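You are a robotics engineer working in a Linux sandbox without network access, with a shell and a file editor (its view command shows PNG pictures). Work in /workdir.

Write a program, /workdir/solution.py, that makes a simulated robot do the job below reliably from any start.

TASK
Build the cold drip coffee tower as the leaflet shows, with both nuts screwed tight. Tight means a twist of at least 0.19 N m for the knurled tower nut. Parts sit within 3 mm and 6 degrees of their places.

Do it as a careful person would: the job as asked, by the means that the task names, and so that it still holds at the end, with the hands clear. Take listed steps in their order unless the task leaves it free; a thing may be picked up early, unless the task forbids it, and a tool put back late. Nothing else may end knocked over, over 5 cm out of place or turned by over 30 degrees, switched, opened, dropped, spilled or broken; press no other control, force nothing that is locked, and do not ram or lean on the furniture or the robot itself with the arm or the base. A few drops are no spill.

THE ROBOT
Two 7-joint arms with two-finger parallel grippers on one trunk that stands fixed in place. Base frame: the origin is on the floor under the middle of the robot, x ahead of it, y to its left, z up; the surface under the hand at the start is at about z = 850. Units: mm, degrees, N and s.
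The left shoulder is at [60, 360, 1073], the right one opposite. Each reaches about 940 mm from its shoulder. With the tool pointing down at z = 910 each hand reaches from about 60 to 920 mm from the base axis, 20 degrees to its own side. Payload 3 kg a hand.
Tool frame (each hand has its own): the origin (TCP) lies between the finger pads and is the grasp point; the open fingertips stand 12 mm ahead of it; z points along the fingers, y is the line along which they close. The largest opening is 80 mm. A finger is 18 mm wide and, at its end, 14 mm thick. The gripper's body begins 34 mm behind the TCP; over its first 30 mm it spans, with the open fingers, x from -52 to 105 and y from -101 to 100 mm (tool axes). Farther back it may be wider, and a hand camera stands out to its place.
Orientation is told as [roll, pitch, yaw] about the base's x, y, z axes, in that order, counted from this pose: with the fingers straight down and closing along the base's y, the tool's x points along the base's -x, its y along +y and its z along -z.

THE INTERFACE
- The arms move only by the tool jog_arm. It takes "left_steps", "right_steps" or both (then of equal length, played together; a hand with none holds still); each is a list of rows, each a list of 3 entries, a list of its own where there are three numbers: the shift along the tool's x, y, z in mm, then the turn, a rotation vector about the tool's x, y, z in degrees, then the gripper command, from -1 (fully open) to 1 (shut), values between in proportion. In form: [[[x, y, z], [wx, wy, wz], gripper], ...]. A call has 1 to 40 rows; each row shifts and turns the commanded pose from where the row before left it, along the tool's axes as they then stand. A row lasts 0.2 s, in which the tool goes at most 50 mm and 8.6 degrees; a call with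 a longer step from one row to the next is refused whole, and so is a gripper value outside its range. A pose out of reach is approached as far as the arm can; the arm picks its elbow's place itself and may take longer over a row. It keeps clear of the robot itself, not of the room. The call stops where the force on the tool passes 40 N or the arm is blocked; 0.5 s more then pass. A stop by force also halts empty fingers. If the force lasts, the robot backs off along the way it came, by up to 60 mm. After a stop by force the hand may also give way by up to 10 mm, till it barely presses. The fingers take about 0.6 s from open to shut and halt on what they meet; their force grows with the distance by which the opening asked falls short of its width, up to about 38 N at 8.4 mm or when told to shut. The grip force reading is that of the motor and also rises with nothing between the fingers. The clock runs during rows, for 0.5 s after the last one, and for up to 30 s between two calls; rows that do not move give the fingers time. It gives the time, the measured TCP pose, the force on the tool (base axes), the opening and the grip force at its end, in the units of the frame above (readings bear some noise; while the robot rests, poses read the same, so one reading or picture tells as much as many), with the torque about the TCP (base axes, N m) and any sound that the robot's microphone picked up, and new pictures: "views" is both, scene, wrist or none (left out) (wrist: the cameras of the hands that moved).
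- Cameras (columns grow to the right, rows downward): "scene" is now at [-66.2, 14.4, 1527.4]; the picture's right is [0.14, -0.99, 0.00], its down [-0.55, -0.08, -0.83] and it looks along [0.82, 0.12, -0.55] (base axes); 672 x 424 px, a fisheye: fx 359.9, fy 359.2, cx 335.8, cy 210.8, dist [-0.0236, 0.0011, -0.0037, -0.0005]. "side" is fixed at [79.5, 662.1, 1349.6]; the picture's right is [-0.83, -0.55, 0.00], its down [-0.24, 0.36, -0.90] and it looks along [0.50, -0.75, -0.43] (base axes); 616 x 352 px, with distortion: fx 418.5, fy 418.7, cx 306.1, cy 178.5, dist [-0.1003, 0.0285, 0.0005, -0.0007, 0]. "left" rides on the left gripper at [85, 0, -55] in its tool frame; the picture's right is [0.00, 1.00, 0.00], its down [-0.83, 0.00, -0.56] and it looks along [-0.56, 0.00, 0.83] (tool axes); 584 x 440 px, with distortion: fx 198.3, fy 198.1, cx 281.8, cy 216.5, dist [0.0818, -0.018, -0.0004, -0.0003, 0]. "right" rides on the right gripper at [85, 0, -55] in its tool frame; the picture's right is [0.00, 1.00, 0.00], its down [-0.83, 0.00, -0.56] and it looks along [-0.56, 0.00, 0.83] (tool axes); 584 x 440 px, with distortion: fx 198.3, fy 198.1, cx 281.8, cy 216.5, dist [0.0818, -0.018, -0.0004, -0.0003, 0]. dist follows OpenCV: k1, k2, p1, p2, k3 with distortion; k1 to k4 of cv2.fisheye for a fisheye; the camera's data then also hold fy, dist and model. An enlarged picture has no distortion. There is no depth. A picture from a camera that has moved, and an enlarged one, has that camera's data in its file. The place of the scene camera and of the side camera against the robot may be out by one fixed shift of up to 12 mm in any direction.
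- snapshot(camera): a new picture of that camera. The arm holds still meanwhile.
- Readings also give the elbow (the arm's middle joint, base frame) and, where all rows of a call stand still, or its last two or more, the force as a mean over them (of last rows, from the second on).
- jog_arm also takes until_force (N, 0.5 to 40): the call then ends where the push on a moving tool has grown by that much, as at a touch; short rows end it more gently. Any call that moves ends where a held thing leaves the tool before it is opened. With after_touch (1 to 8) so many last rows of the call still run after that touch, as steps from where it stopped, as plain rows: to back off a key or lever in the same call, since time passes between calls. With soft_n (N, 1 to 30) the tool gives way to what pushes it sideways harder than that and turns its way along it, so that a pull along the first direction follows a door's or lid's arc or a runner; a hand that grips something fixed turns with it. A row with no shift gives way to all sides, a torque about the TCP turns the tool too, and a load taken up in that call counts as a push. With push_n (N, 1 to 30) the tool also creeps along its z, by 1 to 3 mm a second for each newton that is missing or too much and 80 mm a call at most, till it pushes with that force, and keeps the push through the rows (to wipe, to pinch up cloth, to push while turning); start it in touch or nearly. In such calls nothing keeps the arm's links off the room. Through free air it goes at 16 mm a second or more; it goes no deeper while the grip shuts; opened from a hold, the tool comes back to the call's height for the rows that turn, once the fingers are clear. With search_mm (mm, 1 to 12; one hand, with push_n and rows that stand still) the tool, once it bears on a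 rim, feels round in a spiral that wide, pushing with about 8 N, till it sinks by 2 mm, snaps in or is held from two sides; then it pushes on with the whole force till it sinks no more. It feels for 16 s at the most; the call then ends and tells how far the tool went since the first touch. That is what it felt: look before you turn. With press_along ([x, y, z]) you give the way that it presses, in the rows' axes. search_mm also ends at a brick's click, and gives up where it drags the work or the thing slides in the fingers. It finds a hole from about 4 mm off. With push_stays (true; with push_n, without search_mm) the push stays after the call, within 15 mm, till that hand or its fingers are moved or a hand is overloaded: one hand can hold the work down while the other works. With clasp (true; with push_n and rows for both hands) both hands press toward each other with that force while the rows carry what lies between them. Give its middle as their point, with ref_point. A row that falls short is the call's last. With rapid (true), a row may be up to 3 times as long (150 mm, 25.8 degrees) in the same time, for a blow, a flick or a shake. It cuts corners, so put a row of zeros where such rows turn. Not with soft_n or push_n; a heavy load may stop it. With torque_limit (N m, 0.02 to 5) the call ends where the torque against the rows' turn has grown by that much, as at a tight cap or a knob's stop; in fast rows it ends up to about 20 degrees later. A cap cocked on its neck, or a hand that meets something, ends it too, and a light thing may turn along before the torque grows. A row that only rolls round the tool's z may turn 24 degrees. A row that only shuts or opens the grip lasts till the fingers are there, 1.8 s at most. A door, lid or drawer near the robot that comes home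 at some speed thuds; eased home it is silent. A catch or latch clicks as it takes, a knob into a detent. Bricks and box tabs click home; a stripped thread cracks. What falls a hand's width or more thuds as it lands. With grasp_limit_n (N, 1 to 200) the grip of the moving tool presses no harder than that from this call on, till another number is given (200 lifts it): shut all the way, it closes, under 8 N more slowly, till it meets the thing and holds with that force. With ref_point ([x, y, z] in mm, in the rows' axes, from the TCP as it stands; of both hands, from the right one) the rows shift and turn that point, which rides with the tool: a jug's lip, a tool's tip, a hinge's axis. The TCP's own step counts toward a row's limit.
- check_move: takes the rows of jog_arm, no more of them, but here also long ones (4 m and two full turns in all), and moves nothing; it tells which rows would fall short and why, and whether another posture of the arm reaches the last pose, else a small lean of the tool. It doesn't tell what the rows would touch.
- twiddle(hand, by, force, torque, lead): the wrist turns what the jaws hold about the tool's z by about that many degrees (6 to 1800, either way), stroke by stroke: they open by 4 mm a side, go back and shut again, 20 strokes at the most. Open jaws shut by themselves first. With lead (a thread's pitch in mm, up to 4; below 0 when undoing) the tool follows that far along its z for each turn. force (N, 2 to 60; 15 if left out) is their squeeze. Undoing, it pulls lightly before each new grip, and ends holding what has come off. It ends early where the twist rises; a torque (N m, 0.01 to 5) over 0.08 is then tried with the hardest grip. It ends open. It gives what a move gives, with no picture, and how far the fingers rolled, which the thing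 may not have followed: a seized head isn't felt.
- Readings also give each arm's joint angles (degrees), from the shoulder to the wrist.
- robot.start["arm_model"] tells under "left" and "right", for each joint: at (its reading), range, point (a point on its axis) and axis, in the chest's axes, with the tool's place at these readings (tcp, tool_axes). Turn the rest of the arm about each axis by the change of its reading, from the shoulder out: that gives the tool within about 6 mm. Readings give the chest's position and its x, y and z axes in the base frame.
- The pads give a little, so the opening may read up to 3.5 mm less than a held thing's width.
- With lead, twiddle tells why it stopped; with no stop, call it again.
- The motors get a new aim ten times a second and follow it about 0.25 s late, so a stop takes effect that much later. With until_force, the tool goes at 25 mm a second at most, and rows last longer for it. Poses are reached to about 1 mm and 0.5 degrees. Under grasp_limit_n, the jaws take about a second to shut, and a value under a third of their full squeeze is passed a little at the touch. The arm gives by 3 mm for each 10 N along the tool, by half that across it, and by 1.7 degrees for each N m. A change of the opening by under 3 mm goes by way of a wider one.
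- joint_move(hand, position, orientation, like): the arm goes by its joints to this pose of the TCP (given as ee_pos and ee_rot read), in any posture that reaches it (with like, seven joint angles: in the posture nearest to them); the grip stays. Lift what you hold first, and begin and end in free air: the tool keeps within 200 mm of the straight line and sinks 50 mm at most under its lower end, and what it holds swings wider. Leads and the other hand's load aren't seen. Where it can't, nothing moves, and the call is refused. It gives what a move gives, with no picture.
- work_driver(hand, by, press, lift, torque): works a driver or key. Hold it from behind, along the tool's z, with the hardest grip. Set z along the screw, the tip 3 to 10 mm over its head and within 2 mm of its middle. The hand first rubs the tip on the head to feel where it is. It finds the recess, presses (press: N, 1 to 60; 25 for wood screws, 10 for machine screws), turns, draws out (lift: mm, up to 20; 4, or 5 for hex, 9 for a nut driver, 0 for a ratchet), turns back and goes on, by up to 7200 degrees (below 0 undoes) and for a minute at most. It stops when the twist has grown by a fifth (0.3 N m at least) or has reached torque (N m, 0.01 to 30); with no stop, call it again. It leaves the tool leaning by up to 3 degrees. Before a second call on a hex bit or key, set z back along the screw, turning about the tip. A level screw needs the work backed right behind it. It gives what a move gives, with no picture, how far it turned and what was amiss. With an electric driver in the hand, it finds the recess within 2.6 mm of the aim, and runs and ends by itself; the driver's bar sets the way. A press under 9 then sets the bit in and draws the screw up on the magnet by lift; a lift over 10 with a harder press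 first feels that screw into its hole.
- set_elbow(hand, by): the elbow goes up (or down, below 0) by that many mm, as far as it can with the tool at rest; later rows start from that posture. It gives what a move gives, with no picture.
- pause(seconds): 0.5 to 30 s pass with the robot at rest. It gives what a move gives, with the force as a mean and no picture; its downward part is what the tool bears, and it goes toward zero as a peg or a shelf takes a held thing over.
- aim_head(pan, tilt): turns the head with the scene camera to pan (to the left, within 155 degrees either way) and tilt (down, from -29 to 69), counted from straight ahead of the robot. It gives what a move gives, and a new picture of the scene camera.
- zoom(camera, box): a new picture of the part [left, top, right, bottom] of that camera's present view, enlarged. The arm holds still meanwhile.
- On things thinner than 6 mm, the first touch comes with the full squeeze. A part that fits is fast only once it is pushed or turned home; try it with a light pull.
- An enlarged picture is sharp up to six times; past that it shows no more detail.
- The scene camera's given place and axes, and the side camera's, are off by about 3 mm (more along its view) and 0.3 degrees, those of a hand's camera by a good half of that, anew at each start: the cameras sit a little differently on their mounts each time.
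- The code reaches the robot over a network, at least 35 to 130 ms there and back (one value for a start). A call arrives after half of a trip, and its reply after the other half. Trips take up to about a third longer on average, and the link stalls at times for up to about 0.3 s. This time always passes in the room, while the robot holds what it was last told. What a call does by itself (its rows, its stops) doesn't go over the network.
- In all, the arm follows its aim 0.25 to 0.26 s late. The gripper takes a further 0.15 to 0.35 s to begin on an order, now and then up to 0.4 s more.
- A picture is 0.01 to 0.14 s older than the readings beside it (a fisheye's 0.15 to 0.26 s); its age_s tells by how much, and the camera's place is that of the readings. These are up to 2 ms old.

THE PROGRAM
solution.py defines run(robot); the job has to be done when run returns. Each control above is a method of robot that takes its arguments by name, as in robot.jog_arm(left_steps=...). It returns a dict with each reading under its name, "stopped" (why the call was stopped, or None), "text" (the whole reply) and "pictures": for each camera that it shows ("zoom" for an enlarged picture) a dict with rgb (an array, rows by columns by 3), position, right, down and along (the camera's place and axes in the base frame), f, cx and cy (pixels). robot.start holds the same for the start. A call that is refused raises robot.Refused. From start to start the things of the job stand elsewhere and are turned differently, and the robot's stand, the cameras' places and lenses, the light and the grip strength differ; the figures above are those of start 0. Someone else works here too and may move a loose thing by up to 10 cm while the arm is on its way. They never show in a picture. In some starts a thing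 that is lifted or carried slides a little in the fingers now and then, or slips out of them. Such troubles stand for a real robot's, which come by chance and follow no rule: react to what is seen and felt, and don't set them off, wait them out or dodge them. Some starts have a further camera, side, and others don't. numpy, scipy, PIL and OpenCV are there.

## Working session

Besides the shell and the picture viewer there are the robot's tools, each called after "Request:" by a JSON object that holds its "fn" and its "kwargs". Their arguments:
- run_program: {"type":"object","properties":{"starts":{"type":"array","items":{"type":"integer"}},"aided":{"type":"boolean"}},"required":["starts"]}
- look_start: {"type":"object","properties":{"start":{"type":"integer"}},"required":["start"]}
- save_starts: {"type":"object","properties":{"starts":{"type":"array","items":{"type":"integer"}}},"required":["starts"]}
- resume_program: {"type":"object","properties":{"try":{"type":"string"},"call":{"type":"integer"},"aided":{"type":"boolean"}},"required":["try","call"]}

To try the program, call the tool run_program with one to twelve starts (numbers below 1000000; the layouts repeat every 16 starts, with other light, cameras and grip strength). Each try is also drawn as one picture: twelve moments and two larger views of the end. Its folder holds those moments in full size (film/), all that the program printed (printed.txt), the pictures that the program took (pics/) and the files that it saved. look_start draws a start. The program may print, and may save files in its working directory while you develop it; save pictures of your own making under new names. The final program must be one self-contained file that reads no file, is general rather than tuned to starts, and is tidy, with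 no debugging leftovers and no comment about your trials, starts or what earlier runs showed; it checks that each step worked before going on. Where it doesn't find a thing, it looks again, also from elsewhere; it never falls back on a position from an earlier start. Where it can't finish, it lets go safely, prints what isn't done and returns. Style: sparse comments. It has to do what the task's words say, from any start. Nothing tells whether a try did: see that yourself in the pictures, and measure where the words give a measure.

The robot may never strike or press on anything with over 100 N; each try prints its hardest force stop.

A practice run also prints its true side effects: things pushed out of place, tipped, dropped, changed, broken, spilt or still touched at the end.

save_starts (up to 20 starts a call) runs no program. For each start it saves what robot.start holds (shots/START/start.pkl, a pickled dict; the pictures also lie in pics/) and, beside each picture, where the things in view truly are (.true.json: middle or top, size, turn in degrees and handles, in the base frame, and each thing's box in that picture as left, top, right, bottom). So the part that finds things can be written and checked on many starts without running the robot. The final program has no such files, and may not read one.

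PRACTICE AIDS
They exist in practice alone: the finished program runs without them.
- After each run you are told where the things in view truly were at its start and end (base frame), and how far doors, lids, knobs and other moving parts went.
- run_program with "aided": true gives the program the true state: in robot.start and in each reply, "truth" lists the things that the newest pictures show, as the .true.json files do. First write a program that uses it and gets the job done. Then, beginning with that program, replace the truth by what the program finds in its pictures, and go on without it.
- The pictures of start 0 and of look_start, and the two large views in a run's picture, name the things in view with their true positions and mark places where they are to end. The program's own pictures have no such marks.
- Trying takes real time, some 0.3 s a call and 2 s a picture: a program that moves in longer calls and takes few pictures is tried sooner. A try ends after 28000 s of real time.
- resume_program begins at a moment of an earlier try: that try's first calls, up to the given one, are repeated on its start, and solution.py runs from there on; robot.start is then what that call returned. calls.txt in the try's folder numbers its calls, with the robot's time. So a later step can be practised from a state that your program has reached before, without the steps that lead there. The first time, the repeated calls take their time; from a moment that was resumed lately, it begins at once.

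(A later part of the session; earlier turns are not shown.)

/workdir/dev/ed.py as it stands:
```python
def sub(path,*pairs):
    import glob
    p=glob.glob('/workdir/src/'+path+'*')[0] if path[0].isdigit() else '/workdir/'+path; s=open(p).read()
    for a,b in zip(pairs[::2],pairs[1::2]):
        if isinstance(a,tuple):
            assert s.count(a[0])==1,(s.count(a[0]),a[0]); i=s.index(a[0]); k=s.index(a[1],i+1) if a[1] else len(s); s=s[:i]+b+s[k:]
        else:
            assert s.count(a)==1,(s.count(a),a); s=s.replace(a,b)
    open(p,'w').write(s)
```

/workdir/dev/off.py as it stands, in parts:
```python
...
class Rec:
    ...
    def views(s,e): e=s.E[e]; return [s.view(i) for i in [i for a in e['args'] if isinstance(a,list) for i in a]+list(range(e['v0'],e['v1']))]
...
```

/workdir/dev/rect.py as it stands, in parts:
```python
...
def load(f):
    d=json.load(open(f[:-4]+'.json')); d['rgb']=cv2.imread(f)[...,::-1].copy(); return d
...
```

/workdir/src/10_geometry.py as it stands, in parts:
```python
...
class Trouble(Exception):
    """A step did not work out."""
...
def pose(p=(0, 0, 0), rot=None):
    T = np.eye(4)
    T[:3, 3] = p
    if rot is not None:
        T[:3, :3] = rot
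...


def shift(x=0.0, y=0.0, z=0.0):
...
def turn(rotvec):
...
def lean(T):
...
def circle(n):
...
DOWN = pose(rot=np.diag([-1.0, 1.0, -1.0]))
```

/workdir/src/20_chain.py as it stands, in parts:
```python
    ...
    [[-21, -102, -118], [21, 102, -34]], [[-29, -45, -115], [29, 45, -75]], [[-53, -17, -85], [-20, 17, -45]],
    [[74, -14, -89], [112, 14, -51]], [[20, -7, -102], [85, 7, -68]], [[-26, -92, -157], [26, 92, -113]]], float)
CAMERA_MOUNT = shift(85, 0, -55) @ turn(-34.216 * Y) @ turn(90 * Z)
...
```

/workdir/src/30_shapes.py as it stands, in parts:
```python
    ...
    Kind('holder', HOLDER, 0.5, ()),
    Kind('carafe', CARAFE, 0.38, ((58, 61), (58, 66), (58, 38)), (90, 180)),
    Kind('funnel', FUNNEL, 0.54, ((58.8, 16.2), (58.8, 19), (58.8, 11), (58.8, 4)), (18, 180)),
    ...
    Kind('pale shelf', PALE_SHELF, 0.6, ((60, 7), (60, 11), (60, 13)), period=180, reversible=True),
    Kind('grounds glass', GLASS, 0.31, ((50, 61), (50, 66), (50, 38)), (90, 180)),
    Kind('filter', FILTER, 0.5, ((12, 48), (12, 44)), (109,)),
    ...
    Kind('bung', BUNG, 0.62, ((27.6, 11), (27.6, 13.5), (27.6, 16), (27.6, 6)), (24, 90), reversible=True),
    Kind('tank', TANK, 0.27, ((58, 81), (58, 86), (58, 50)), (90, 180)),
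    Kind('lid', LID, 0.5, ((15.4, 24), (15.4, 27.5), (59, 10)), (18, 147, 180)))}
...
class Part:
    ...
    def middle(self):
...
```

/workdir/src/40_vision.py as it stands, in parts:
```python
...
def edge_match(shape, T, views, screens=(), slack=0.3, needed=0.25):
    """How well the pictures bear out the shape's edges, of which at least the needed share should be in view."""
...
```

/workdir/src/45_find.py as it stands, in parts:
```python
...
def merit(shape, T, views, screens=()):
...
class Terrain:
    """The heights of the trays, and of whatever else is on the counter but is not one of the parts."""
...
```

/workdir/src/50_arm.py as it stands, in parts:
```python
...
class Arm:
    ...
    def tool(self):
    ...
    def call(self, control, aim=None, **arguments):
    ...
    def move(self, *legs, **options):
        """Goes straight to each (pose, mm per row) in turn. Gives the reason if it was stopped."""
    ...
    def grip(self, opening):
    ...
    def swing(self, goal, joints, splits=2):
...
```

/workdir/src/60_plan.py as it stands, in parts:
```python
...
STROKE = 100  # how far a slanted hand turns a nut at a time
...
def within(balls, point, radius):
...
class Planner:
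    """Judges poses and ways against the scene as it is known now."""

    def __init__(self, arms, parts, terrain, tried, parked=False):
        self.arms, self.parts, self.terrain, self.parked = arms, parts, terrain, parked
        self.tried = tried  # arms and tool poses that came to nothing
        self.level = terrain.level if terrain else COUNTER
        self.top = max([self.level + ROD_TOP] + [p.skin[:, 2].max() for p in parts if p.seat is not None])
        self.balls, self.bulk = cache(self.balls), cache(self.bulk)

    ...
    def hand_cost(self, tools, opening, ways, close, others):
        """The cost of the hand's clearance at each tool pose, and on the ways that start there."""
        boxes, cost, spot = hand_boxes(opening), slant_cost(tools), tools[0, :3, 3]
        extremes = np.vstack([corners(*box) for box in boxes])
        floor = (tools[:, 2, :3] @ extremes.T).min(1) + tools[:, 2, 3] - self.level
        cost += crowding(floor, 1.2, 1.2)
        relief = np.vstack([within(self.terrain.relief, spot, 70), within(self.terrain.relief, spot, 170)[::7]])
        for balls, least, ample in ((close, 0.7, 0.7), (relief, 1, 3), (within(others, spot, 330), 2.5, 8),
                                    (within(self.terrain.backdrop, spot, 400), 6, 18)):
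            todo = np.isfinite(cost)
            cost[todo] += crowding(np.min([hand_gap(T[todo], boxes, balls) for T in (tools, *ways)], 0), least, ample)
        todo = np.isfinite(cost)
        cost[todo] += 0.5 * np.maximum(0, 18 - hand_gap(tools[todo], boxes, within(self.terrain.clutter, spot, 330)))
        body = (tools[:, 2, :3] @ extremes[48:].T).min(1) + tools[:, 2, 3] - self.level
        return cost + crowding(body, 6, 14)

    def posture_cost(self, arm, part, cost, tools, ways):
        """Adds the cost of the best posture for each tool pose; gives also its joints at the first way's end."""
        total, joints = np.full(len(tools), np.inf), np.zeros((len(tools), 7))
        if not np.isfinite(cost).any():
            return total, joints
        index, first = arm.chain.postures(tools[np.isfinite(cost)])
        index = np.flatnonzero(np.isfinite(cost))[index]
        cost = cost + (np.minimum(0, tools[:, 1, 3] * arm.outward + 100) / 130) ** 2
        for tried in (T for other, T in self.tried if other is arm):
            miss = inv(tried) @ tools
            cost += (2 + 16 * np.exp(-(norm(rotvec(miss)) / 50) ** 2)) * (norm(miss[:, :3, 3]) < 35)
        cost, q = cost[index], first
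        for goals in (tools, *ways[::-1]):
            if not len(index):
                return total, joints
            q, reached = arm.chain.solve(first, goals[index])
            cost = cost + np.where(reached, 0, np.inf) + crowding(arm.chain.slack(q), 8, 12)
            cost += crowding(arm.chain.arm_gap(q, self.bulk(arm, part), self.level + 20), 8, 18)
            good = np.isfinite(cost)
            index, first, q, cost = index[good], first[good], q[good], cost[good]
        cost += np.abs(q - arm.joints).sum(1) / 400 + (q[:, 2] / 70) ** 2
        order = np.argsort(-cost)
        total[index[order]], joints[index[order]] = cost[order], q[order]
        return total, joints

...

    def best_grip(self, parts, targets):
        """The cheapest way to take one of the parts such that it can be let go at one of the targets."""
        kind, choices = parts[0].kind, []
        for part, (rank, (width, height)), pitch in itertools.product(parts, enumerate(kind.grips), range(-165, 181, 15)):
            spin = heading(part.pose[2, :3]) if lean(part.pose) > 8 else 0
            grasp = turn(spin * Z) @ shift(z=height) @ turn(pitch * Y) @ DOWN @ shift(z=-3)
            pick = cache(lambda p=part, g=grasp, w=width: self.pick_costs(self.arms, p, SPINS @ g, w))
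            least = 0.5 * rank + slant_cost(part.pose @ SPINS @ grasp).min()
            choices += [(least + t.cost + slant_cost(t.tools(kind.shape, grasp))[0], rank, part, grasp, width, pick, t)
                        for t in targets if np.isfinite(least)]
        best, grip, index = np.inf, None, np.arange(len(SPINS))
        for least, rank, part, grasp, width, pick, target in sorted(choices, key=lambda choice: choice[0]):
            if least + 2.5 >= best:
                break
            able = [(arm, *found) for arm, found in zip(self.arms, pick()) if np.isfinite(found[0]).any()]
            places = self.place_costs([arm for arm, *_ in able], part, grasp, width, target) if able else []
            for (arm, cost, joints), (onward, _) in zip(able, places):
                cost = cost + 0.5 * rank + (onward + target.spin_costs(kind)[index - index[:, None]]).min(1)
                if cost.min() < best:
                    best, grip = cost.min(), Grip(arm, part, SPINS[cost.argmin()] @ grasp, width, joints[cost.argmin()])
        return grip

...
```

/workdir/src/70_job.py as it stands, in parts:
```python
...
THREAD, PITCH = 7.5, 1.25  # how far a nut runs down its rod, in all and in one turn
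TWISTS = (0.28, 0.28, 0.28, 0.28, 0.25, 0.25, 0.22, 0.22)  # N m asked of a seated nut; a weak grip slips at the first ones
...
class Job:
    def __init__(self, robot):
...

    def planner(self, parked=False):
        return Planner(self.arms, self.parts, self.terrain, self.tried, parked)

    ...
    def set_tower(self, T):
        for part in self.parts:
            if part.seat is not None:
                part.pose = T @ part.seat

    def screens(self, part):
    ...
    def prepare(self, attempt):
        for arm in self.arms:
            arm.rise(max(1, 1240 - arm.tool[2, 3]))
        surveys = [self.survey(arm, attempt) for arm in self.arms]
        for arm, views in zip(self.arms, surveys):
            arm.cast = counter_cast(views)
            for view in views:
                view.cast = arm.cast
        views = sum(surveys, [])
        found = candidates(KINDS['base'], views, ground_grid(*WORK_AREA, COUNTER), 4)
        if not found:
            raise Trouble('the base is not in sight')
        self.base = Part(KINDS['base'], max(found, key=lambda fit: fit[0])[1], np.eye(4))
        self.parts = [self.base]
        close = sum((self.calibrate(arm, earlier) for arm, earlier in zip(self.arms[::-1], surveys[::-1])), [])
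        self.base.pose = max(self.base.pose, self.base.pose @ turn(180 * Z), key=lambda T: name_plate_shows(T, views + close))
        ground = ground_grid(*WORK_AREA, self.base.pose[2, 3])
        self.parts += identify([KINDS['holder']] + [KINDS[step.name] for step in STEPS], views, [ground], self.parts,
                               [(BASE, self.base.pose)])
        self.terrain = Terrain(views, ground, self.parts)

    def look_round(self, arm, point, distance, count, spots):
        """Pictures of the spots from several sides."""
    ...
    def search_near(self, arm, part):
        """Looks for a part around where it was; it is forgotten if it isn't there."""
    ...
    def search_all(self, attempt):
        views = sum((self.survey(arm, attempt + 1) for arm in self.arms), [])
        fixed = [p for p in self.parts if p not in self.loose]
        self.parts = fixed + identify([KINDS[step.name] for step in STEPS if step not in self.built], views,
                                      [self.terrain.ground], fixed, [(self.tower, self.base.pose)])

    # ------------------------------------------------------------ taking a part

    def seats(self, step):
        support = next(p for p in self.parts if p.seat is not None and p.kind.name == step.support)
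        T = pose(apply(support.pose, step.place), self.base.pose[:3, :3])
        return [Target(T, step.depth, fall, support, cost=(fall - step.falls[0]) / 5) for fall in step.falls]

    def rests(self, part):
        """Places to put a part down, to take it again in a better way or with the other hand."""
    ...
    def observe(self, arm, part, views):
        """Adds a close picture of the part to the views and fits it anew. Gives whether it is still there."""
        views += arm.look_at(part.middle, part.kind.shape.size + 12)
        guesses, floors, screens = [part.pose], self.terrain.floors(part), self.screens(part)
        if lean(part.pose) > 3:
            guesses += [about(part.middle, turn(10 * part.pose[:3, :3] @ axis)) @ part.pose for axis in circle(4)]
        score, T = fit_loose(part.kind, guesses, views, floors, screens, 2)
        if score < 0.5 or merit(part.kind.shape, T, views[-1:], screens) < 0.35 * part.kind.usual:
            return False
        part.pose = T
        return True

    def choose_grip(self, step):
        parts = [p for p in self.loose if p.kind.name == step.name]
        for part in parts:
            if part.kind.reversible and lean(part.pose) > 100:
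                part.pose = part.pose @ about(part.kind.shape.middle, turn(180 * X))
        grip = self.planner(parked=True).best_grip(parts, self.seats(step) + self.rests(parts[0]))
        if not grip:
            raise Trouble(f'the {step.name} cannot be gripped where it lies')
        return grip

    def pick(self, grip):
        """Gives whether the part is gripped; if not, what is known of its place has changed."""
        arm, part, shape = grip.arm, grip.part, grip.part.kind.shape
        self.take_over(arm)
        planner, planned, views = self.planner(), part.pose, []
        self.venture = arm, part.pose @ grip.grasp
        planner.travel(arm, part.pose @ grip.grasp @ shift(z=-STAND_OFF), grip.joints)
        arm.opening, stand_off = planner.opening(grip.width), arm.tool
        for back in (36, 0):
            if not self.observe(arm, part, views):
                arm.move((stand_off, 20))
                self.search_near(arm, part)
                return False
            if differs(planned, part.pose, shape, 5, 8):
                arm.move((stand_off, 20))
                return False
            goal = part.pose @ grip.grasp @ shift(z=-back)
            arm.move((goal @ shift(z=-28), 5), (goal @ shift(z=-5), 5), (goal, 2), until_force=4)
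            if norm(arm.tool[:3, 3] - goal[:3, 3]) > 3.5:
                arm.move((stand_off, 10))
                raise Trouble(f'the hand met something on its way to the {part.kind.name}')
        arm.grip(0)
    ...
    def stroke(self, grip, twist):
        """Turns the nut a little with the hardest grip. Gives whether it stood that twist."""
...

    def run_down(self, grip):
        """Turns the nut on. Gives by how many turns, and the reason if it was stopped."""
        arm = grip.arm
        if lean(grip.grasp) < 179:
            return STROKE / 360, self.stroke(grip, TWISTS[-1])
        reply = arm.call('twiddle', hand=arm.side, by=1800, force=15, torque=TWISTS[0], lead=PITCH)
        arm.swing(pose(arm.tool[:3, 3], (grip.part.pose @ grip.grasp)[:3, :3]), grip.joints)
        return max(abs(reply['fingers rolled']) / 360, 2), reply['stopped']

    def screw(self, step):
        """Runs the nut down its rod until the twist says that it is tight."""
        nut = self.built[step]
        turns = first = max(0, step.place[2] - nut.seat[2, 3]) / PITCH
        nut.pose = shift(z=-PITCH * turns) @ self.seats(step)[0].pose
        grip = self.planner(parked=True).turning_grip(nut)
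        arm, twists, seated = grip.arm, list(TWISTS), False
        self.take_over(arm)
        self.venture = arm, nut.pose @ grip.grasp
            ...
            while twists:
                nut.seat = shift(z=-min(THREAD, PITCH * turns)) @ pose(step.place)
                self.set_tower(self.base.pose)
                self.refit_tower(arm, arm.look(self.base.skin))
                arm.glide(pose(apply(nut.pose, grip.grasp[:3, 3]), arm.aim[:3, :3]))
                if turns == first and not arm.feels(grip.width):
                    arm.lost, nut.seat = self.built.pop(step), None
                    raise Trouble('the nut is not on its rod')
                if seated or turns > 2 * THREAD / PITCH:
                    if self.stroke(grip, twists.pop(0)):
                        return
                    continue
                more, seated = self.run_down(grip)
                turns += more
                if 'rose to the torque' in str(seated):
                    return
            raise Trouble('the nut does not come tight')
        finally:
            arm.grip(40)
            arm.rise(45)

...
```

```bash
cd /workdir; ls shots; ls shots/2 shots/2/pics; python3 - <<'E'
import json,glob
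for f in glob.glob('shots/2/pics/*.true.json'):
    d=json.load(open(f)); print(f, type(d), len(d))
d=json.load(open(glob.glob('shots/2/pics/*scene.true.json')[0]))
for t in (d if isinstance(d,list) else d['things']): print({k:v for k,v in t.items() if k!='box'})
E
```

```text
0
1
10
11
12
13
14
15
18
2
21
22
24
3
34
4
40
5
50
6
7
8
9
shots/2:
pics
start.pkl

shots/2/pics:
000_left.json
000_left.png
000_left.true.json
000_right.json
000_right.png
000_right.true.json
000_scene.json
000_scene.png
000_scene.true.json
000_side.json
000_side.png
000_side.true.json
shots/2/pics/000_side.true.json <class 'dict'> 2
shots/2/pics/000_scene.true.json <class 'dict'> 2
shots/2/pics/000_right.true.json <class 'dict'> 2
shots/2/pics/000_left.true.json <class 'dict'> 2
{'name': 'tower base', 'centre': [713.0, -45.0, 979.0], 'size': [170.0, 100.0, 257.0], 'yaw': 169.0, 'tilt': 0, 'foot_top_z': [850.0, 1107.0]}
{'name': 'glass carafe', 'centre': [593.0, -378.0, 890.0], 'size': [58.0, 58.0, 72.0], 'yaw': -167.0, 'tilt': 11, 'foot_top_z': [849.0, 932.0]}
{'name': 'carafe funnel', 'centre': [613.0, -258.0, 866.0], 'size': [59.0, 59.0, 16.0], 'yaw': 81.0, 'tilt': 0, 'foot_top_z': [858.0, 874.0]}
{'name': 'brass column', 'centre': [745.0, 290.0, 908.0], 'size': [15.0, 14.0, 100.0], 'yaw': -90.0, 'tilt': 0, 'foot_top_z': [858.0, 958.0]}
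{'name': 'brass column', 'centre': [745.0, 240.0, 908.0], 'size': [15.0, 14.0, 100.0], 'yaw': -90.0, 'tilt': 0, 'foot_top_z': [858.0, 958.0]}
{'name': 'brass column', 'centre': [745.0, 190.0, 908.0], 'size': [15.0, 14.0, 100.0], 'yaw': -90.0, 'tilt': 0, 'foot_top_z': [858.0, 958.0]}
{'name': 'brass column', 'centre': [745.0, 140.0, 908.0], 'size': [15.0, 14.0, 100.0], 'yaw': -90.0, 'tilt': 0, 'foot_top_z': [858.0, 958.0]}
{'name': 'dark shelf', 'centre': [665.0, 215.0, 873.0], 'size': [152.0, 60.0, 10.0], 'yaw': -90.0, 'tilt': 0, 'foot_top_z': [868.0, 878.0]}
{'name': 'pale shelf', 'centre': [575.0, 215.0, 873.0], 'size': [152.0, 60.0, 10.0], 'yaw': -90.0, 'tilt': 0, 'foot_top_z': [868.0, 878.0]}
{'name': 'grounds glass', 'centre': [751.0, -197.0, 894.0], 'size': [50.0, 50.0, 72.0], 'yaw': -110.0, 'tilt': 0, 'foot_top_z': [858.0, 930.0]}
{'name': 'filter disc', 'centre': [567.0, -51.0, 874.0], 'size': [42.0, 42.0, 49.0], 'yaw': 136.0, 'tilt': 0, 'foot_top_z': [850.0, 899.0]}
{'name': 'drip spreader', 'centre': [545.0, -132.0, 865.0], 'size': [53.0, 53.0, 16.0], 'yaw': 142.0, 'tilt': 24, 'foot_top_z': [843.0, 888.0]}
{'name': 'drip valve', 'centre': [477.0, -233.0, 869.0], 'size': [40.0, 55.0, 48.0], 'yaw': 79.0, 'tilt': 26, 'foot_top_z': [834.0, 904.0]}
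{'name': 'tank bung', 'centre': [585.0, 332.0, 861.0], 'size': [28.0, 27.0, 12.0], 'yaw': -115.0, 'tilt': 26, 'foot_top_z': [848.0, 875.0]}
{'name': 'water tank', 'centre': [733.0, -637.0, 735.0], 'size': [58.0, 58.0, 92.0], 'yaw': 170.0, 'tilt': 88, 'foot_top_z': [696.0, 774.0]}
{'name': 'tank lid', 'centre': [879.0, -155.0, 863.0], 'size': [59.0, 59.0, 27.0], 'yaw': -166.0, 'tilt': 0, 'foot_top_z': [850.0, 877.0]}
```

```bash
cd /workdir; W=260 dev/lg 023_start12 486 536 | cut -c1-260
```

```text
 486 564.4 . joint l 0 [475.0 -69.5 1136.1] [0.2 -0.1 -32.6] F [-0.2 0.2 -0.5] T [0.0 -0.03 0.02] w 40.0 
 487 565.4 . joint l 0 [474.7 -69.8 1120.5] [0.1 -0.1 -32.6] F [0.7 0.6 -0.1] T [0.02 0.0 0.02] w 40.0 
 488 566.7 . jog_a l 1 [474.7 -69.8 1120.7] [0.2 -0.1 -32.6] F [-0.4 0.3 0.5] T [-0.03 -0.01 0.03] w 25.3 
 489 567.7 . jog_a l 1 [474.7 -69.8 1120.7] [0.1 -0.1 -32.6] F [-0.6 1.1 0.3] T [0.03 -0.04 0.02] w 40.1 
 490 635.2 . twidd l 0 {'by': 1800} [474.7 -69.9 1117.0] [-0.1 -0.3 126.1] F [0.3 -0.9 -0.3] T [0.0 0.0 0.01] w 39.2 
 490 635.2 TEXT [('stopped' None) ('t' 635.2) ('fingers rolled' 1100.0) ('strokes' 7)] t: 635.2 | left_ee_pos: [474.7 -69.9 1117.0] | left_ee_rot: [-0.1 -0.3 126.1] | left_ft_force: [0.3 -0.9 -0.3] | left_mean force: [-0.04 0.0 0.09] | left_ft_torque: [0.0 0.0
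 491 640.6 . joint l 0 [474.2 -70.3 1117.0] [-0.2 0.0 -32.7] F [-0.1 1.4 -1.0] T [-0.01 -0.02 -0.02] w 39.2 
 492 640.6 < refit_tower True d[0.23 -0.08 0.26] r[0.01 -0.01 -0.05] [477.6 -8.2 852.] lean 0.0 yaw -92.6
 493 641.7 . joint l 0 [474.3 -70.2 1116.9] [-0.2 0.0 -32.7] F [-0.4 0.7 0.7] T [-0.02 0.02 0.01] w 39.2 
 494 709.8 . twidd l 0 {'by': 1800} [474.8 -70.1 1112.9] [-0.3 0.1 126.3] F [0.0 -0.2 -0.4] T [-0.03 -0.01 -0.02] w 40.5 
 494 709.8 TEXT [('stopped' None) ('t' 709.8) ('fingers rolled' 1100.0) ('strokes' 7)] t: 709.8 | left_ee_pos: [474.8 -70.1 1112.9] | left_ee_rot: [-0.3 0.1 126.3] | left_ft_force: [0.0 -0.2 -0.4] | left_mean force: [-0.09 -0.03 -0.18] | left_ft_torque: [-0.03
 495 715.1 . joint l 0 [474.9 -70.5 1112.6] [0.3 0.0 -32.8] F [-0.1 -0.8 -1.0] T [0.03 -0.01 0.02] w 40.5 
 496 715.1 < refit_tower True d[0.09 -0.07 0.11] r[0.02 -0.01 -0.08] [477.7 -8.2 852.1] lean 0.0 yaw -92.7
 497 716.1 . joint l 0 [474.9 -70.5 1112.6] [0.3 0.0 -32.8] F [0.6 -0.1 0.7] T [-0.03 -0.02 0.0] w 40.5 
 498 779.3 . twidd l 0 {'by': 1800} [471.3 -74.2 1114.2] [-0.2 0.2 127.2] F [0.8 -0.4 0.8] T [-0.07 0.0 -0.02] w 39.7 
 498 779.3 TEXT [('stopped' None) ('t' 779.3) ('fingers rolled' 920.0) ('strokes' 6)] t: 779.3 | left_ee_pos: [471.3 -74.2 1114.2] | left_ee_rot: [-0.2 0.2 127.2] | left_ft_force: [0.8 -0.4 0.8] | left_mean force: [-0.77 -0.62 -0.28] | left_ft_torque: [-0.07 0
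 499 784.7 . joint l 0 [471.3 -74.3 1114.2] [0.0 -0.3 -32.5] F [-0.7 -0.4 0.5] T [0.01 -0.02 -0.01] w 39.7 
 500 784.7 < refit_tower True d[-2.88 -1.75 -0.04] r[0.02 0.01 -3.63] [474.8 -10. 852.1] lean 0.0 yaw -96.3
 501 785.7 . joint l 0 [467.5 -72.0 1113.1] [0.0 -0.3 -32.6] F [-0.2 0.5 -0.3] T [0.0 -0.03 -0.01] w 39.7 
 502 847.1 . twidd l 0 {'by': 1800} [465.7 -76.5 1113.9] [0.2 0.5 126.8] F [-0.2 -0.6 0.1] T [0.01 -0.02 -0.02] w 39.5 
 502 847.1 TEXT [('stopped' None) ('t' 847.1) ('fingers rolled' 920.0) ('strokes' 6)] t: 847.1 | left_ee_pos: [465.7 -76.5 1113.9] | left_ee_rot: [0.2 0.5 126.8] | left_ft_force: [-0.2 -0.6 0.1] | left_mean force: [-0.37 -1.11 0.03] | left_ft_torque: [0.01 -0.
 503 852.4 . joint l 0 [465.4 -76.5 1113.8] [-0.1 0.1 -36.3] F [-0.4 0.3 0.9] T [-0.01 -0.03 0.06] w 39.5 
 504 852.4 < refit_tower True d[-2.38 -1.82 0.14] r[0.03 0.01 -3.8] [472.4 -11.8 852.2] lean 0.1 yaw -100.1
 505 853.4 . joint l 0 [461.7 -73.7 1113.3] [-0.1 0.1 -36.4] F [0.4 -0.3 0.5] T [-0.02 -0.03 -0.02] w 39.5 
 506 916.4 . twidd l 0 {'by': 1800} [457.4 -75.2 1115.2] [0.0 0.5 123.6] F [0.4 0.6 -0.3] T [0.0 0.0 0.0] w 39.5 
 506 916.4 TEXT [('stopped' None) ('t' 916.4) ('fingers rolled' 920.0) ('strokes' 6)] t: 916.4 | left_ee_pos: [457.4 -75.2 1115.2] | left_ee_rot: [0.0 0.5 123.6] | left_ft_force: [0.4 0.6 -0.3] | left_mean force: [-0.39 -1.47 -0.03] | left_ft_torque: [0.0 0.0 
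 507 921.7 . joint l 0 [457.4 -75.2 1114.9] [0.1 0.1 -40.1] F [-0.3 0.0 0.3] T [0.01 -0.01 0.03] w 39.5 
 508 921.7 < refit_tower True d[-3.96 -1.34 0.09] r[0.01 -0.01 -4.4] [468.5 -13.2 852.3] lean 0.1 yaw -104.5
 509 922.8 . joint l 0 [452.7 -73.7 1113.8] [0.1 0.1 -40.1] F [-0.3 0.8 0.5] T [-0.02 0.03 -0.01] w 39.5 
 510 924.9 . jog_a l 8 [453.0 -73.7 1112.8] [0.2 0.0 5.6] F [0.2 0.4 0.2] T [-0.01 0.0 0.01] w 39.5 
 511 925.7 . joint l 0 [453.0 -73.6 1112.8] [0.2 0.0 5.4] F [-0.5 -0.3 -0.2] T [-0.01 0.02 0.0] w 39.5 
 512 926.8 . jog_a l 1 [453.0 -73.7 1112.8] [0.2 0.0 5.4] F [0.1 -2.7 0.6] T [-0.07 -0.02 -0.11] w 25.1 
 513 927.8 . jog_a l 17 {'torque_limit': 0.28} [453.1 -73.7 1112.8] [0.1 0.0 2.7] F [-0.2 -0.4 -0.2] T [-0.04 0.01 -0.03] w 25.2 stopped in row 2 (left hand): the torque grew by the amount asked; the commanded pose is now the measured one 
 514 928.9 . jog_a l 1 [453.1 -73.7 1112.8] [0.1 0.0 2.7] F [-0.2 -0.1 -0.8] T [0.01 -0.01 -0.01] w 39.9 
 515 929.7 . jog_a l 1 [453.1 -73.7 1112.8] [0.1 0.0 2.7] F [0.0 -0.5 0.3] T [0.0 0.01 0.0] w 39.9 
 516 931.2 . jog_a l 5 [453.3 -73.6 1157.9] [0.1 0.0 2.7] F [0.9 0.1 -0.2] T [0.0 0.0 0.02] w 39.9 
 516 931.2 < screw 
 516 931.2 > recover E178 ('step' 12 'nut')
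 516 931.2 < recover 
 516 931.2 > fit_in E179 ('step' 12 'nut')
 516 931.2 > choose_grip E180 ('step' 12 'nut')
 516 931.2 < choose_grip left part [787.6 175.6 851.1] lean 0.0 yaw -0.0 grasp [-0.8 0. 18.9] lean 165.0 yaw 180.0 tool [786.8 175.6 870.] lean 165.0 yaw 180.0 q [17. 32. -2. 95. -5. 38. 19.]
 516 931.2 > pick E181 
 517 933.1 . joint l 0 [549.3 -40.1 1175.2] [-1.8 -3.3 2.6] F [0.1 0.2 0.4] T [-0.01 0.03 -0.02] w 39.9 
 518 934.9 . joint l 0 [766.3 176.3 947.0] [-0.1 -14.9 0.2] F [-0.6 -0.4 -0.9] T [0.03 0.01 0.0] w 39.9 
 519 934.9 fit nut 1.08
 519 934.9 < observe True d[0.37 0.02 -0.12] r[-0.03 -0.04 -0.] [788. 175.6 851.] lean 0.0 yaw -0.0 
 520 938.0 . jog_a l 12 {'uf': 4} [777.9 175.8 904.5] [-0.1 -14.9 0.2] F [-0.2 0.4 -0.4] T [0.04 -0.03 0.0] w 39.9 
 521 938.0 fit nut 1.09
 521 938.0 < observe True d[-0.38 -0.09 0.39] r[-0.02 0.07 0.] [787.6 175.6 851.4] lean 0.1 yaw -0.0 
 522 940.9 . jog_a l 10 {'uf': 4} [786.9 175.8 870.1] [-0.1 -14.9 0.2] F [-0.2 -0.2 0.0] T [0.01 0.04 0.02] w 39.9 
 523 942.0 . jog_a l 1 [786.8 175.9 869.8] [-0.1 -14.9 0.2] F [0.5 -0.2 -0.3] T [0.0 0.02 -0.03] w 24.9 
 523 942.0 < pick True
 524 944.5 . jog_a l 9 [786.3 175.4 993.5] [-0.1 -14.9 0.2] F [-0.3 0.3 -0.6] T [-0.02 0.03 0.01] w 24.9 
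 524 944.5 > carry E184 left ('step' 12 'nut')
 525 946.4 . joint l 0 [565.5 55.7 1174.4] [-0.3 -14.6 -10.4] F [-0.1 -0.4 -1.7] T [0.01 -0.02 0.01] w 24.9 
 526 947.5 . joint l 0 [482.5 46.9 1160.7] [0.0 -15.2 -14.3] F [0.1 0.3 -0.7] T [0.01 0.02 -0.03] w 24.9 
 527 947.5 < refit_hold d[-0.76 -0.13 0.21] r[-0.1 -0.22 0.01] 
 528 947.5 < refit_tower True d[-1.06 0.04 -0.2] r[-0.03 -0.01 -0.15] [467.4 -13.1 852.1] lean 0.0 yaw -104.7
 528 947.5 < carry 
 528 947.5 > insert E187 left ('step' 12 'nut') 
 529 948.5 . joint l 0 [482.1 46.7 1160.7] [-0.1 -14.6 -14.2] F [-0.6 0.9 -0.1] T [0.01 -0.01 -0.01] w 24.9 
 530 950.0 . jog_a l 1 {'uf': 5} [481.5 47.0 1137.4] [-0.1 -14.7 -14.2] F [-0.1 0.0 -1.1] T [0.02 0.0 0.03] w 24.9 
 532 950.0 < refit_hold d[-0.42 -0.07 0.3] r[-0.01 -0.07 0.] 
 532 950.0 < refit_tower True d[0.58 0.09 -0.08] r[-0.01 -0.01 0.05] [468. -13. 852.] lean 0.0 yaw -104.6
 533 951.5 . pause r 0 [360.1 -480.2 1290.0] [-0.2 0.0 0.0] F [0.0 -0.6 0.6] T [-0.03 -0.02 -0.02] w 61.1 
 534 952.3 . joint l 0 [481.1 47.9 1130.7] [-0.1 -14.7 -14.2] F [0.2 0.6 -0.4] T [0.02 -0.02 -0.02] w 24.9 
 535 953.1 . joint l 0 [481.4 47.6 1128.0] [-0.1 -14.6 -14.2] F [-0.6 -0.3 0.7] T [0.02 0.0 0.0] w 24.9 
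 536 953.9 . joint l 0 [482.0 47.8 1127.1] [-0.1 -14.7 -14.2] F [-0.7 -0.7 -0.5] T [-0.04 -0.04 0.01] w 24.9 
```

```bash
cd /workdir; for r in runs/019* runs/020* runs/023*; do echo -n "$(basename $r): "; grep -E "> screw|TEXT|torque_limit" $r/log.txt | sed -E "s/.*> screw.*/|/; s/.*TEXT \[\('stopped', (None|.{0,60})[^t]*.*'fingers rolled', ([-0-9]+).*/\2:\1/; s/.*torque_limit': ([0-9.]+).*stopped in row ([0-9]+).*/s\1@\2/; s/.*torque_limit': ([0-9.]+).*/s\1-/" | sed -E "s/'the twist rose to the torque.*/OK/; s/:None//" | cut -c1-50 | tr '\n' ' '; echo; done
```

```text
019_start1: | 940 910 390:'the twist at the wrist rose to the torque ask | 970 890 426:'the twist at the wrist rose to the torque ask 
019_start2: 
019_start3: | 980 890 544:'the twist at the wrist rose to the torque ask | 1050 910 236:'the twist at the wrist rose to the torque ask 
019_start4: | 1050 900 272:'the twist at the wrist rose to the torque ask | 1090 900 272:'it turns too hard, or the strokes slip, at ab 
019_start5: 
019_start6: | 1130 900 261:'the twist at the wrist rose to the torque ask | 980 890 375:'the twist at the wrist rose to the torque ask 
020_start10: | 1130 900 184:'the twist at the wrist rose to the torque ask | 1020 900 389:'it turns too hard, or the strokes slip, at ab 134:'the twist at the wrist rose to the torque ask 
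020_start11: | 980 910 321:'the twist at the wrist rose to the torque ask | 980 900 466:'the twist at the wrist rose to the torque ask 
020_start5: | 1070 900 184:'the twist at the wrist rose to the torque ask | 1040 900 286:'the twist at the wrist rose to the torque ask 
020_start7: | 1040 910 389:'it turns too hard, or the strokes slip, at ab 330:'it turns too hard, or the strokes slip, at ab 294:'it turns too hard, or the strokes slip, at ab 180:'it turns too hard, or the strokes slip, at ab 830 720 | 1000 910 272:'it turns too hard, or the strokes slip, at ab 790 900 210:'the twist at the wrist rose to the torque ask 
020_start8: | 1040 900 452:'the twist at the wrist rose to the torque ask | 980 900 287:'the twist at the wrist rose to the torque ask 
020_start9: | 1040 900 220:'the twist at the wrist rose to the torque ask | 1010 900 261:'the twist at the wrist rose to the torque ask 
023_start12: | 1100 1100 920 920 920 s0.28@2 | 1110 1110 240:'the twist at the wrist rose to the torque ask 
023_start13: | 1000 1000 173:'the twist at the wrist rose to the torque ask | 1010 1010 191:'the twist at the wrist rose to the torque ask 
023_start14: 
023_start15: 
023_start16: 
023_start2: | 980 980 242:'the twist at the wrist rose to the torque ask | s0.22- s0.22- s0.22- s0.22- s0.22- s0.22- s0.22- s0.22- s0.22- s0.22- s0.22- s0.22- s0.22- s0.22- s0.22- s0.22- s0.22- s0.22- s0.22- s0.22- s0.22- s0.22@14 s0.28- s0.28@7 
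```

```bash
cd /workdir; python3 - <<'E'
import json,glob,numpy as np,cv2
ims=[]
for s in range(16):
    th={}
    for f in glob.glob(f'shots/{s}/pics/*.true.json'):
        for t in json.load(open(f))['things']: th[t['name'],tuple(t['centre'])]=t
    im=np.full((250,400,3),255,'B'); k=0.3
    P=lambda x,y:(int(200-y*k),int(250-(x-250)*k))
    for t in th.values():
        x,y,z=t['centre']; a=np.radians(t['yaw']); w,h=t['size'][0]/2,t['size'][1]/2
        c=(0,0,255) if t['tilt']>5 else (0,0,0)
        if w>40: cv2.polylines(im,[np.array([P(x+u*np.cos(a)-v*np.sin(a),y+u*np.sin(a)+v*np.cos(a)) for u,v in((w,h),(-w,h),(-w,-h),(w,-h))])],True,c)
        else: cv2.circle(im,P(x,y),int(w*k),c)
        n=t['name'].split()[-1][:2]
        if n not in('co','sh','ba'): cv2.putText(im,n+(str(t['tilt']) if t['tilt']>5 else ''),P(x-10,y+20),0,.33,(200,80,0))
    for x in(400,600,800,1000): cv2.line(im,P(x,660),P(x,640),0)
    cv2.putText(im,str(s),(15,20),0,.6,0); cv2.rectangle(im,(0,0),(399,249),(128,)*3); ims.append(im)
cv2.imwrite('pics/s.png',np.vstack([np.hstack(ims[i:i+4]) for i in range(0,16,4)]))
E
```

```text
(no output)
```

View /workdir/pics/s.png

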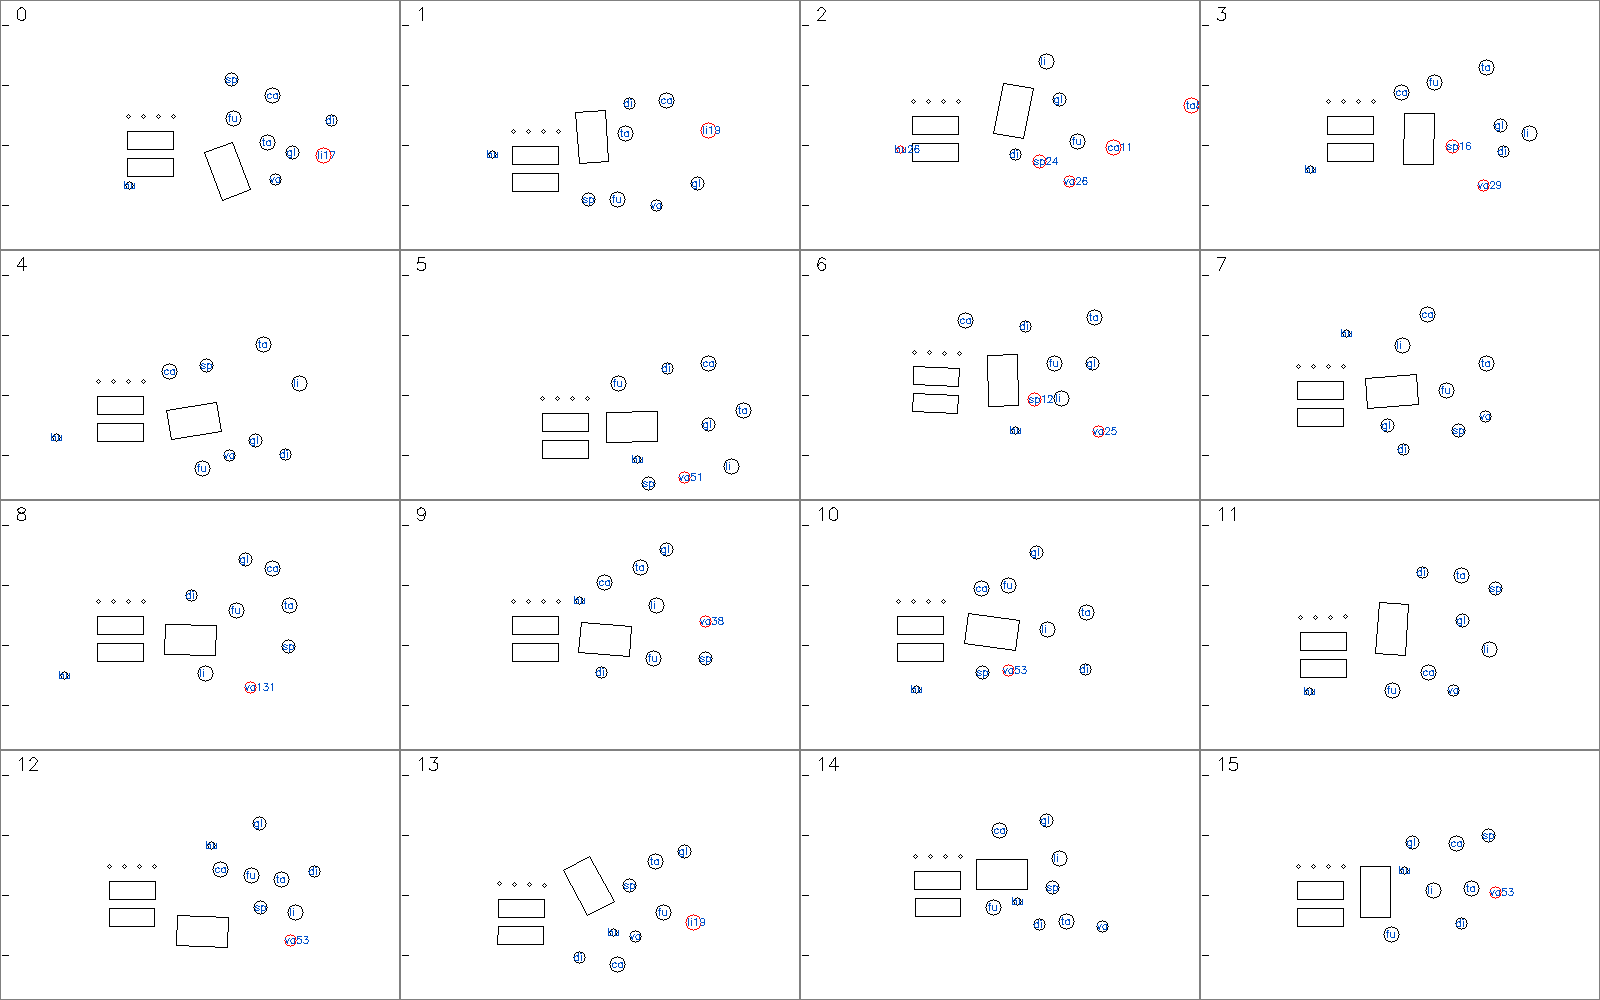

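View /workdir/shots/2/pics/000_scene.png

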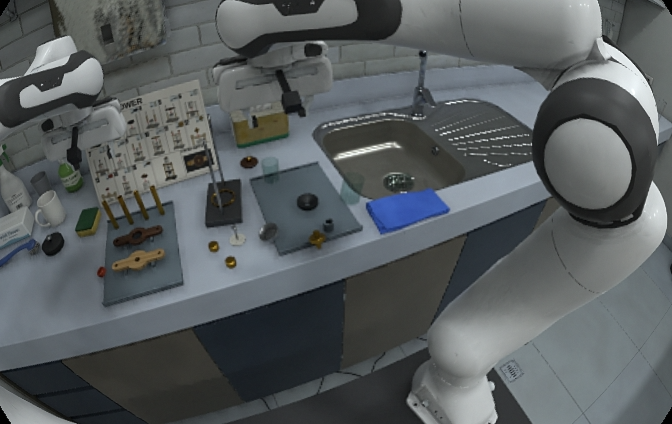

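```bash
cd /workdir; cp -r src keep/src_023; cat > /tmp/e.py <<'E'
exec(open('/workdir/dev/ed.py').read())
sub('20', "[[-26, -92, -157], [26, 92, -113]]], float)", "[[-26, -92, -157], [26, 92, -113]],\n    [[-38, -60, -165], [38, 60, -113]]], float)")
sub('30', "((58, 61), (58, 66), (58, 38))", "((58, 61), (58, 66), (58, 70), (58, 38))",
 "((50, 61), (50, 66), (50, 38))", "((50, 61), (50, 66), (50, 70), (50, 38))",
 "((58, 81), (58, 86), (58, 50))", "((58, 81), (58, 86), (58, 90), (58, 50))")
sub('60', "def __init__(self, arms, parts, terrain, tried, parked=False):", "def __init__(self, arms, parts, terrain, tried, parked=False, margin=1):",
 "        self.level = terrain.level", "        self.margin = margin  # the share of the usual least gaps that has to be kept\n        self.level = terrain.level",
 "(within(self.terrain.backdrop, spot, 400), 6, 18)", "(within(self.terrain.backdrop, spot, 400), 6 * self.margin, 18)",
 "self.level + 20), 8, 18)", "self.level + 20), 8 * self.margin, 18)",
 "def best_grip(self, parts, targets):", "def best_grip(self, parts, targets, offsets):",
 "grasp = turn(spin * Z) @ shift(z=height) @ turn(pitch * Y) @ DOWN @ shift(z=-3)", "grasp = turn((spin + offsets[0]) * Z) @ shift(z=height) @ turn((pitch + offsets[1]) * Y) @ DOWN @ shift(z=-3)",
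 "        return grip\n\n    def best_release", "        return best, grip\n\n    def best_release")
sub('70', ("        if score < 0.5 or merit(", "        part.pose = T\n"), """        if edge_match(part.kind.shape, T, views[-1:], screens) < (0.5 if score > 0.5 else 0.9) * part.kind.usual:
            return False
""",
 ("        grip = self.planner(parked=True).best_grip", "    def pick("), """        best = np.inf, None
        for margin, offsets in itertools.product((1, 0.4), ((0, 0), (5, 10), (10, 5))):
            if best[0] > 25 / margin:
                found = self.planner(True, margin).best_grip(parts, self.seats(step) + self.rests(parts[0]), offsets)
                best = min(best, found, key=lambda choice: choice[0])
        if not best[1]:
            for part in parts:
                self.search_near(self.arms[int(part.middle[1] < 0)], part)
            raise Trouble(f'the {step.name} cannot be gripped where it was seen')
        return best[1]

""",
 """    def planner(self, parked=False):
        return Planner(self.arms, self.parts, self.terrain, self.tried, parked)""", """    def planner(self, parked=False, margin=0.3):
        return Planner(self.arms, self.parts, self.terrain, self.tried, parked, margin)""",
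 """                arm.move((stand_off, 20))
                self.search_near(arm, part)
""", """                arm.move((stand_off, 20))
                self.tried.append(self.venture)
                self.search_near(arm, part)
""",
 """        self.terrain = Terrain(views, ground, self.parts)
""", """        self.terrain = Terrain(views, ground, self.parts)
        self.check_fallen()
""",
 """[(self.tower, self.base.pose)])

""", """[(self.tower, self.base.pose)])
        self.check_fallen()

    def check_fallen(self):
        \"\"\"Takes a closer look at what seems, from afar, to lie on its side or its head.\"\"\"
        for part in self.loose:
            if 60 < lean(part.pose) < (120 if part.kind.reversible else 181):
                self.search_near(self.arms[int(part.middle[1] < 0)], part)

""",
 ("    def run_down(self, grip):", "    def screw("), """    def run_down(self, grip, left):
        \"\"\"Turns the nut on, of which so many turns are left. Gives by how many, and the reason if it was stopped.\"\"\"
        arm = grip.arm
        if lean(grip.grasp) < 179:
            return STROKE / 360, self.stroke(grip, TWISTS[-1])
        turns = left - 1.5 if left > 2 else max(left, 0) + 1.5  # the seat is only felt in a call that begins loose
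        reply = arm.call('twiddle', hand=arm.side, by=360 * turns, force=15, torque=TWISTS[0], lead=PITCH)
        arm.swing(pose(arm.tool[:3, 3], (grip.part.pose @ grip.grasp)[:3, :3]), grip.joints)
        return max(abs(reply['fingers rolled']) / 360, 0.5), reply['stopped']

""",
 ("                if seated or turns > 2 * THREAD", "            raise Trouble('the nut does not come"), """                if (seated or turns >= THREAD / PITCH) and self.stroke(grip, twists.pop(0)):
                    return
                if not seated:
                    more, seated = self.run_down(grip, THREAD / PITCH - turns)
                    turns += more
                    if 'rose to the torque' in str(seated):
                        return
""")
sub('60', "parked=False, margin=1):", "parked, margin):")
E
python3 /tmp/e.py; grep -n "def screw" -A32 src/70_job.py | tail -20; cat dev/reobs.py dev/both.sh
```

```text
467-                nut.seat = shift(z=-min(THREAD, PITCH * turns)) @ pose(step.place)
468-                self.set_tower(self.base.pose)
469-                self.refit_tower(arm, arm.look(self.base.skin))
470-                arm.glide(pose(apply(nut.pose, grip.grasp[:3, 3]), arm.aim[:3, :3]))
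471-                if turns == first and not arm.feels(grip.width):
472-                    arm.lost, nut.seat = self.built.pop(step), None
473-                    raise Trouble('the nut is not on its rod')
474-                if (seated or turns >= THREAD / PITCH) and self.stroke(grip, twists.pop(0)):
475-                    return
476-                if not seated:
477-                    more, seated = self.run_down(grip, THREAD / PITCH - turns)
478-                    turns += more
479-                    if 'rose to the torque' in str(seated):
480-                        return
481-            raise Trouble('the nut does not come tight')
482-        finally:
483-            arm.grip(40)
484-            arm.rise(45)
485-
486-    # ------------------------------------------------------------ the whole
# replays observe episodes: reobs.py RUN [names]
exec(open('/workdir/dev/off.py').read())
cv2.setNumThreads(1)
for run in sys.argv[1].split(','):
  R=Rec(run if '_' in run else run+'_*')
  for i,e in enumerate(R.E):
    if e['name']=='observe' and (len(sys.argv)<3 or e['args'][1][2] in sys.argv[2:] or str(i) in sys.argv[2:]):
        j=R.job(i); V=R.views(i); a=j.arms[e['args'][0]=='right']; p=j.parts[e['args'][1][1]]; a.look_at=lambda *k:V[-1:]; P=p.pose; t=time.time()
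        r=j.observe(a,p,V[:-1]); print(run,i,p.kind.name,len(V),r,f'{merit(p.kind.shape,p.pose,V,j.screens(p))/p.kind.usual:.2f}',(p.pose-P)[:3,3].round(1),f'lean {lean(P):.0f}->{lean(p.pose):.0f} {time.time()-t:.1f}s')
export OMP_NUM_THREADS=1 OPENBLAS_NUM_THREADS=1; f=$1; shift
python3 $f 0,1,2,3,4,5,6 "$@" > /tmp/a 2>&1 & python3 $f 7,8,9,10,12,13 "$@" > /tmp/b 2>&1; wait; cat /tmp/a /tmp/b
```

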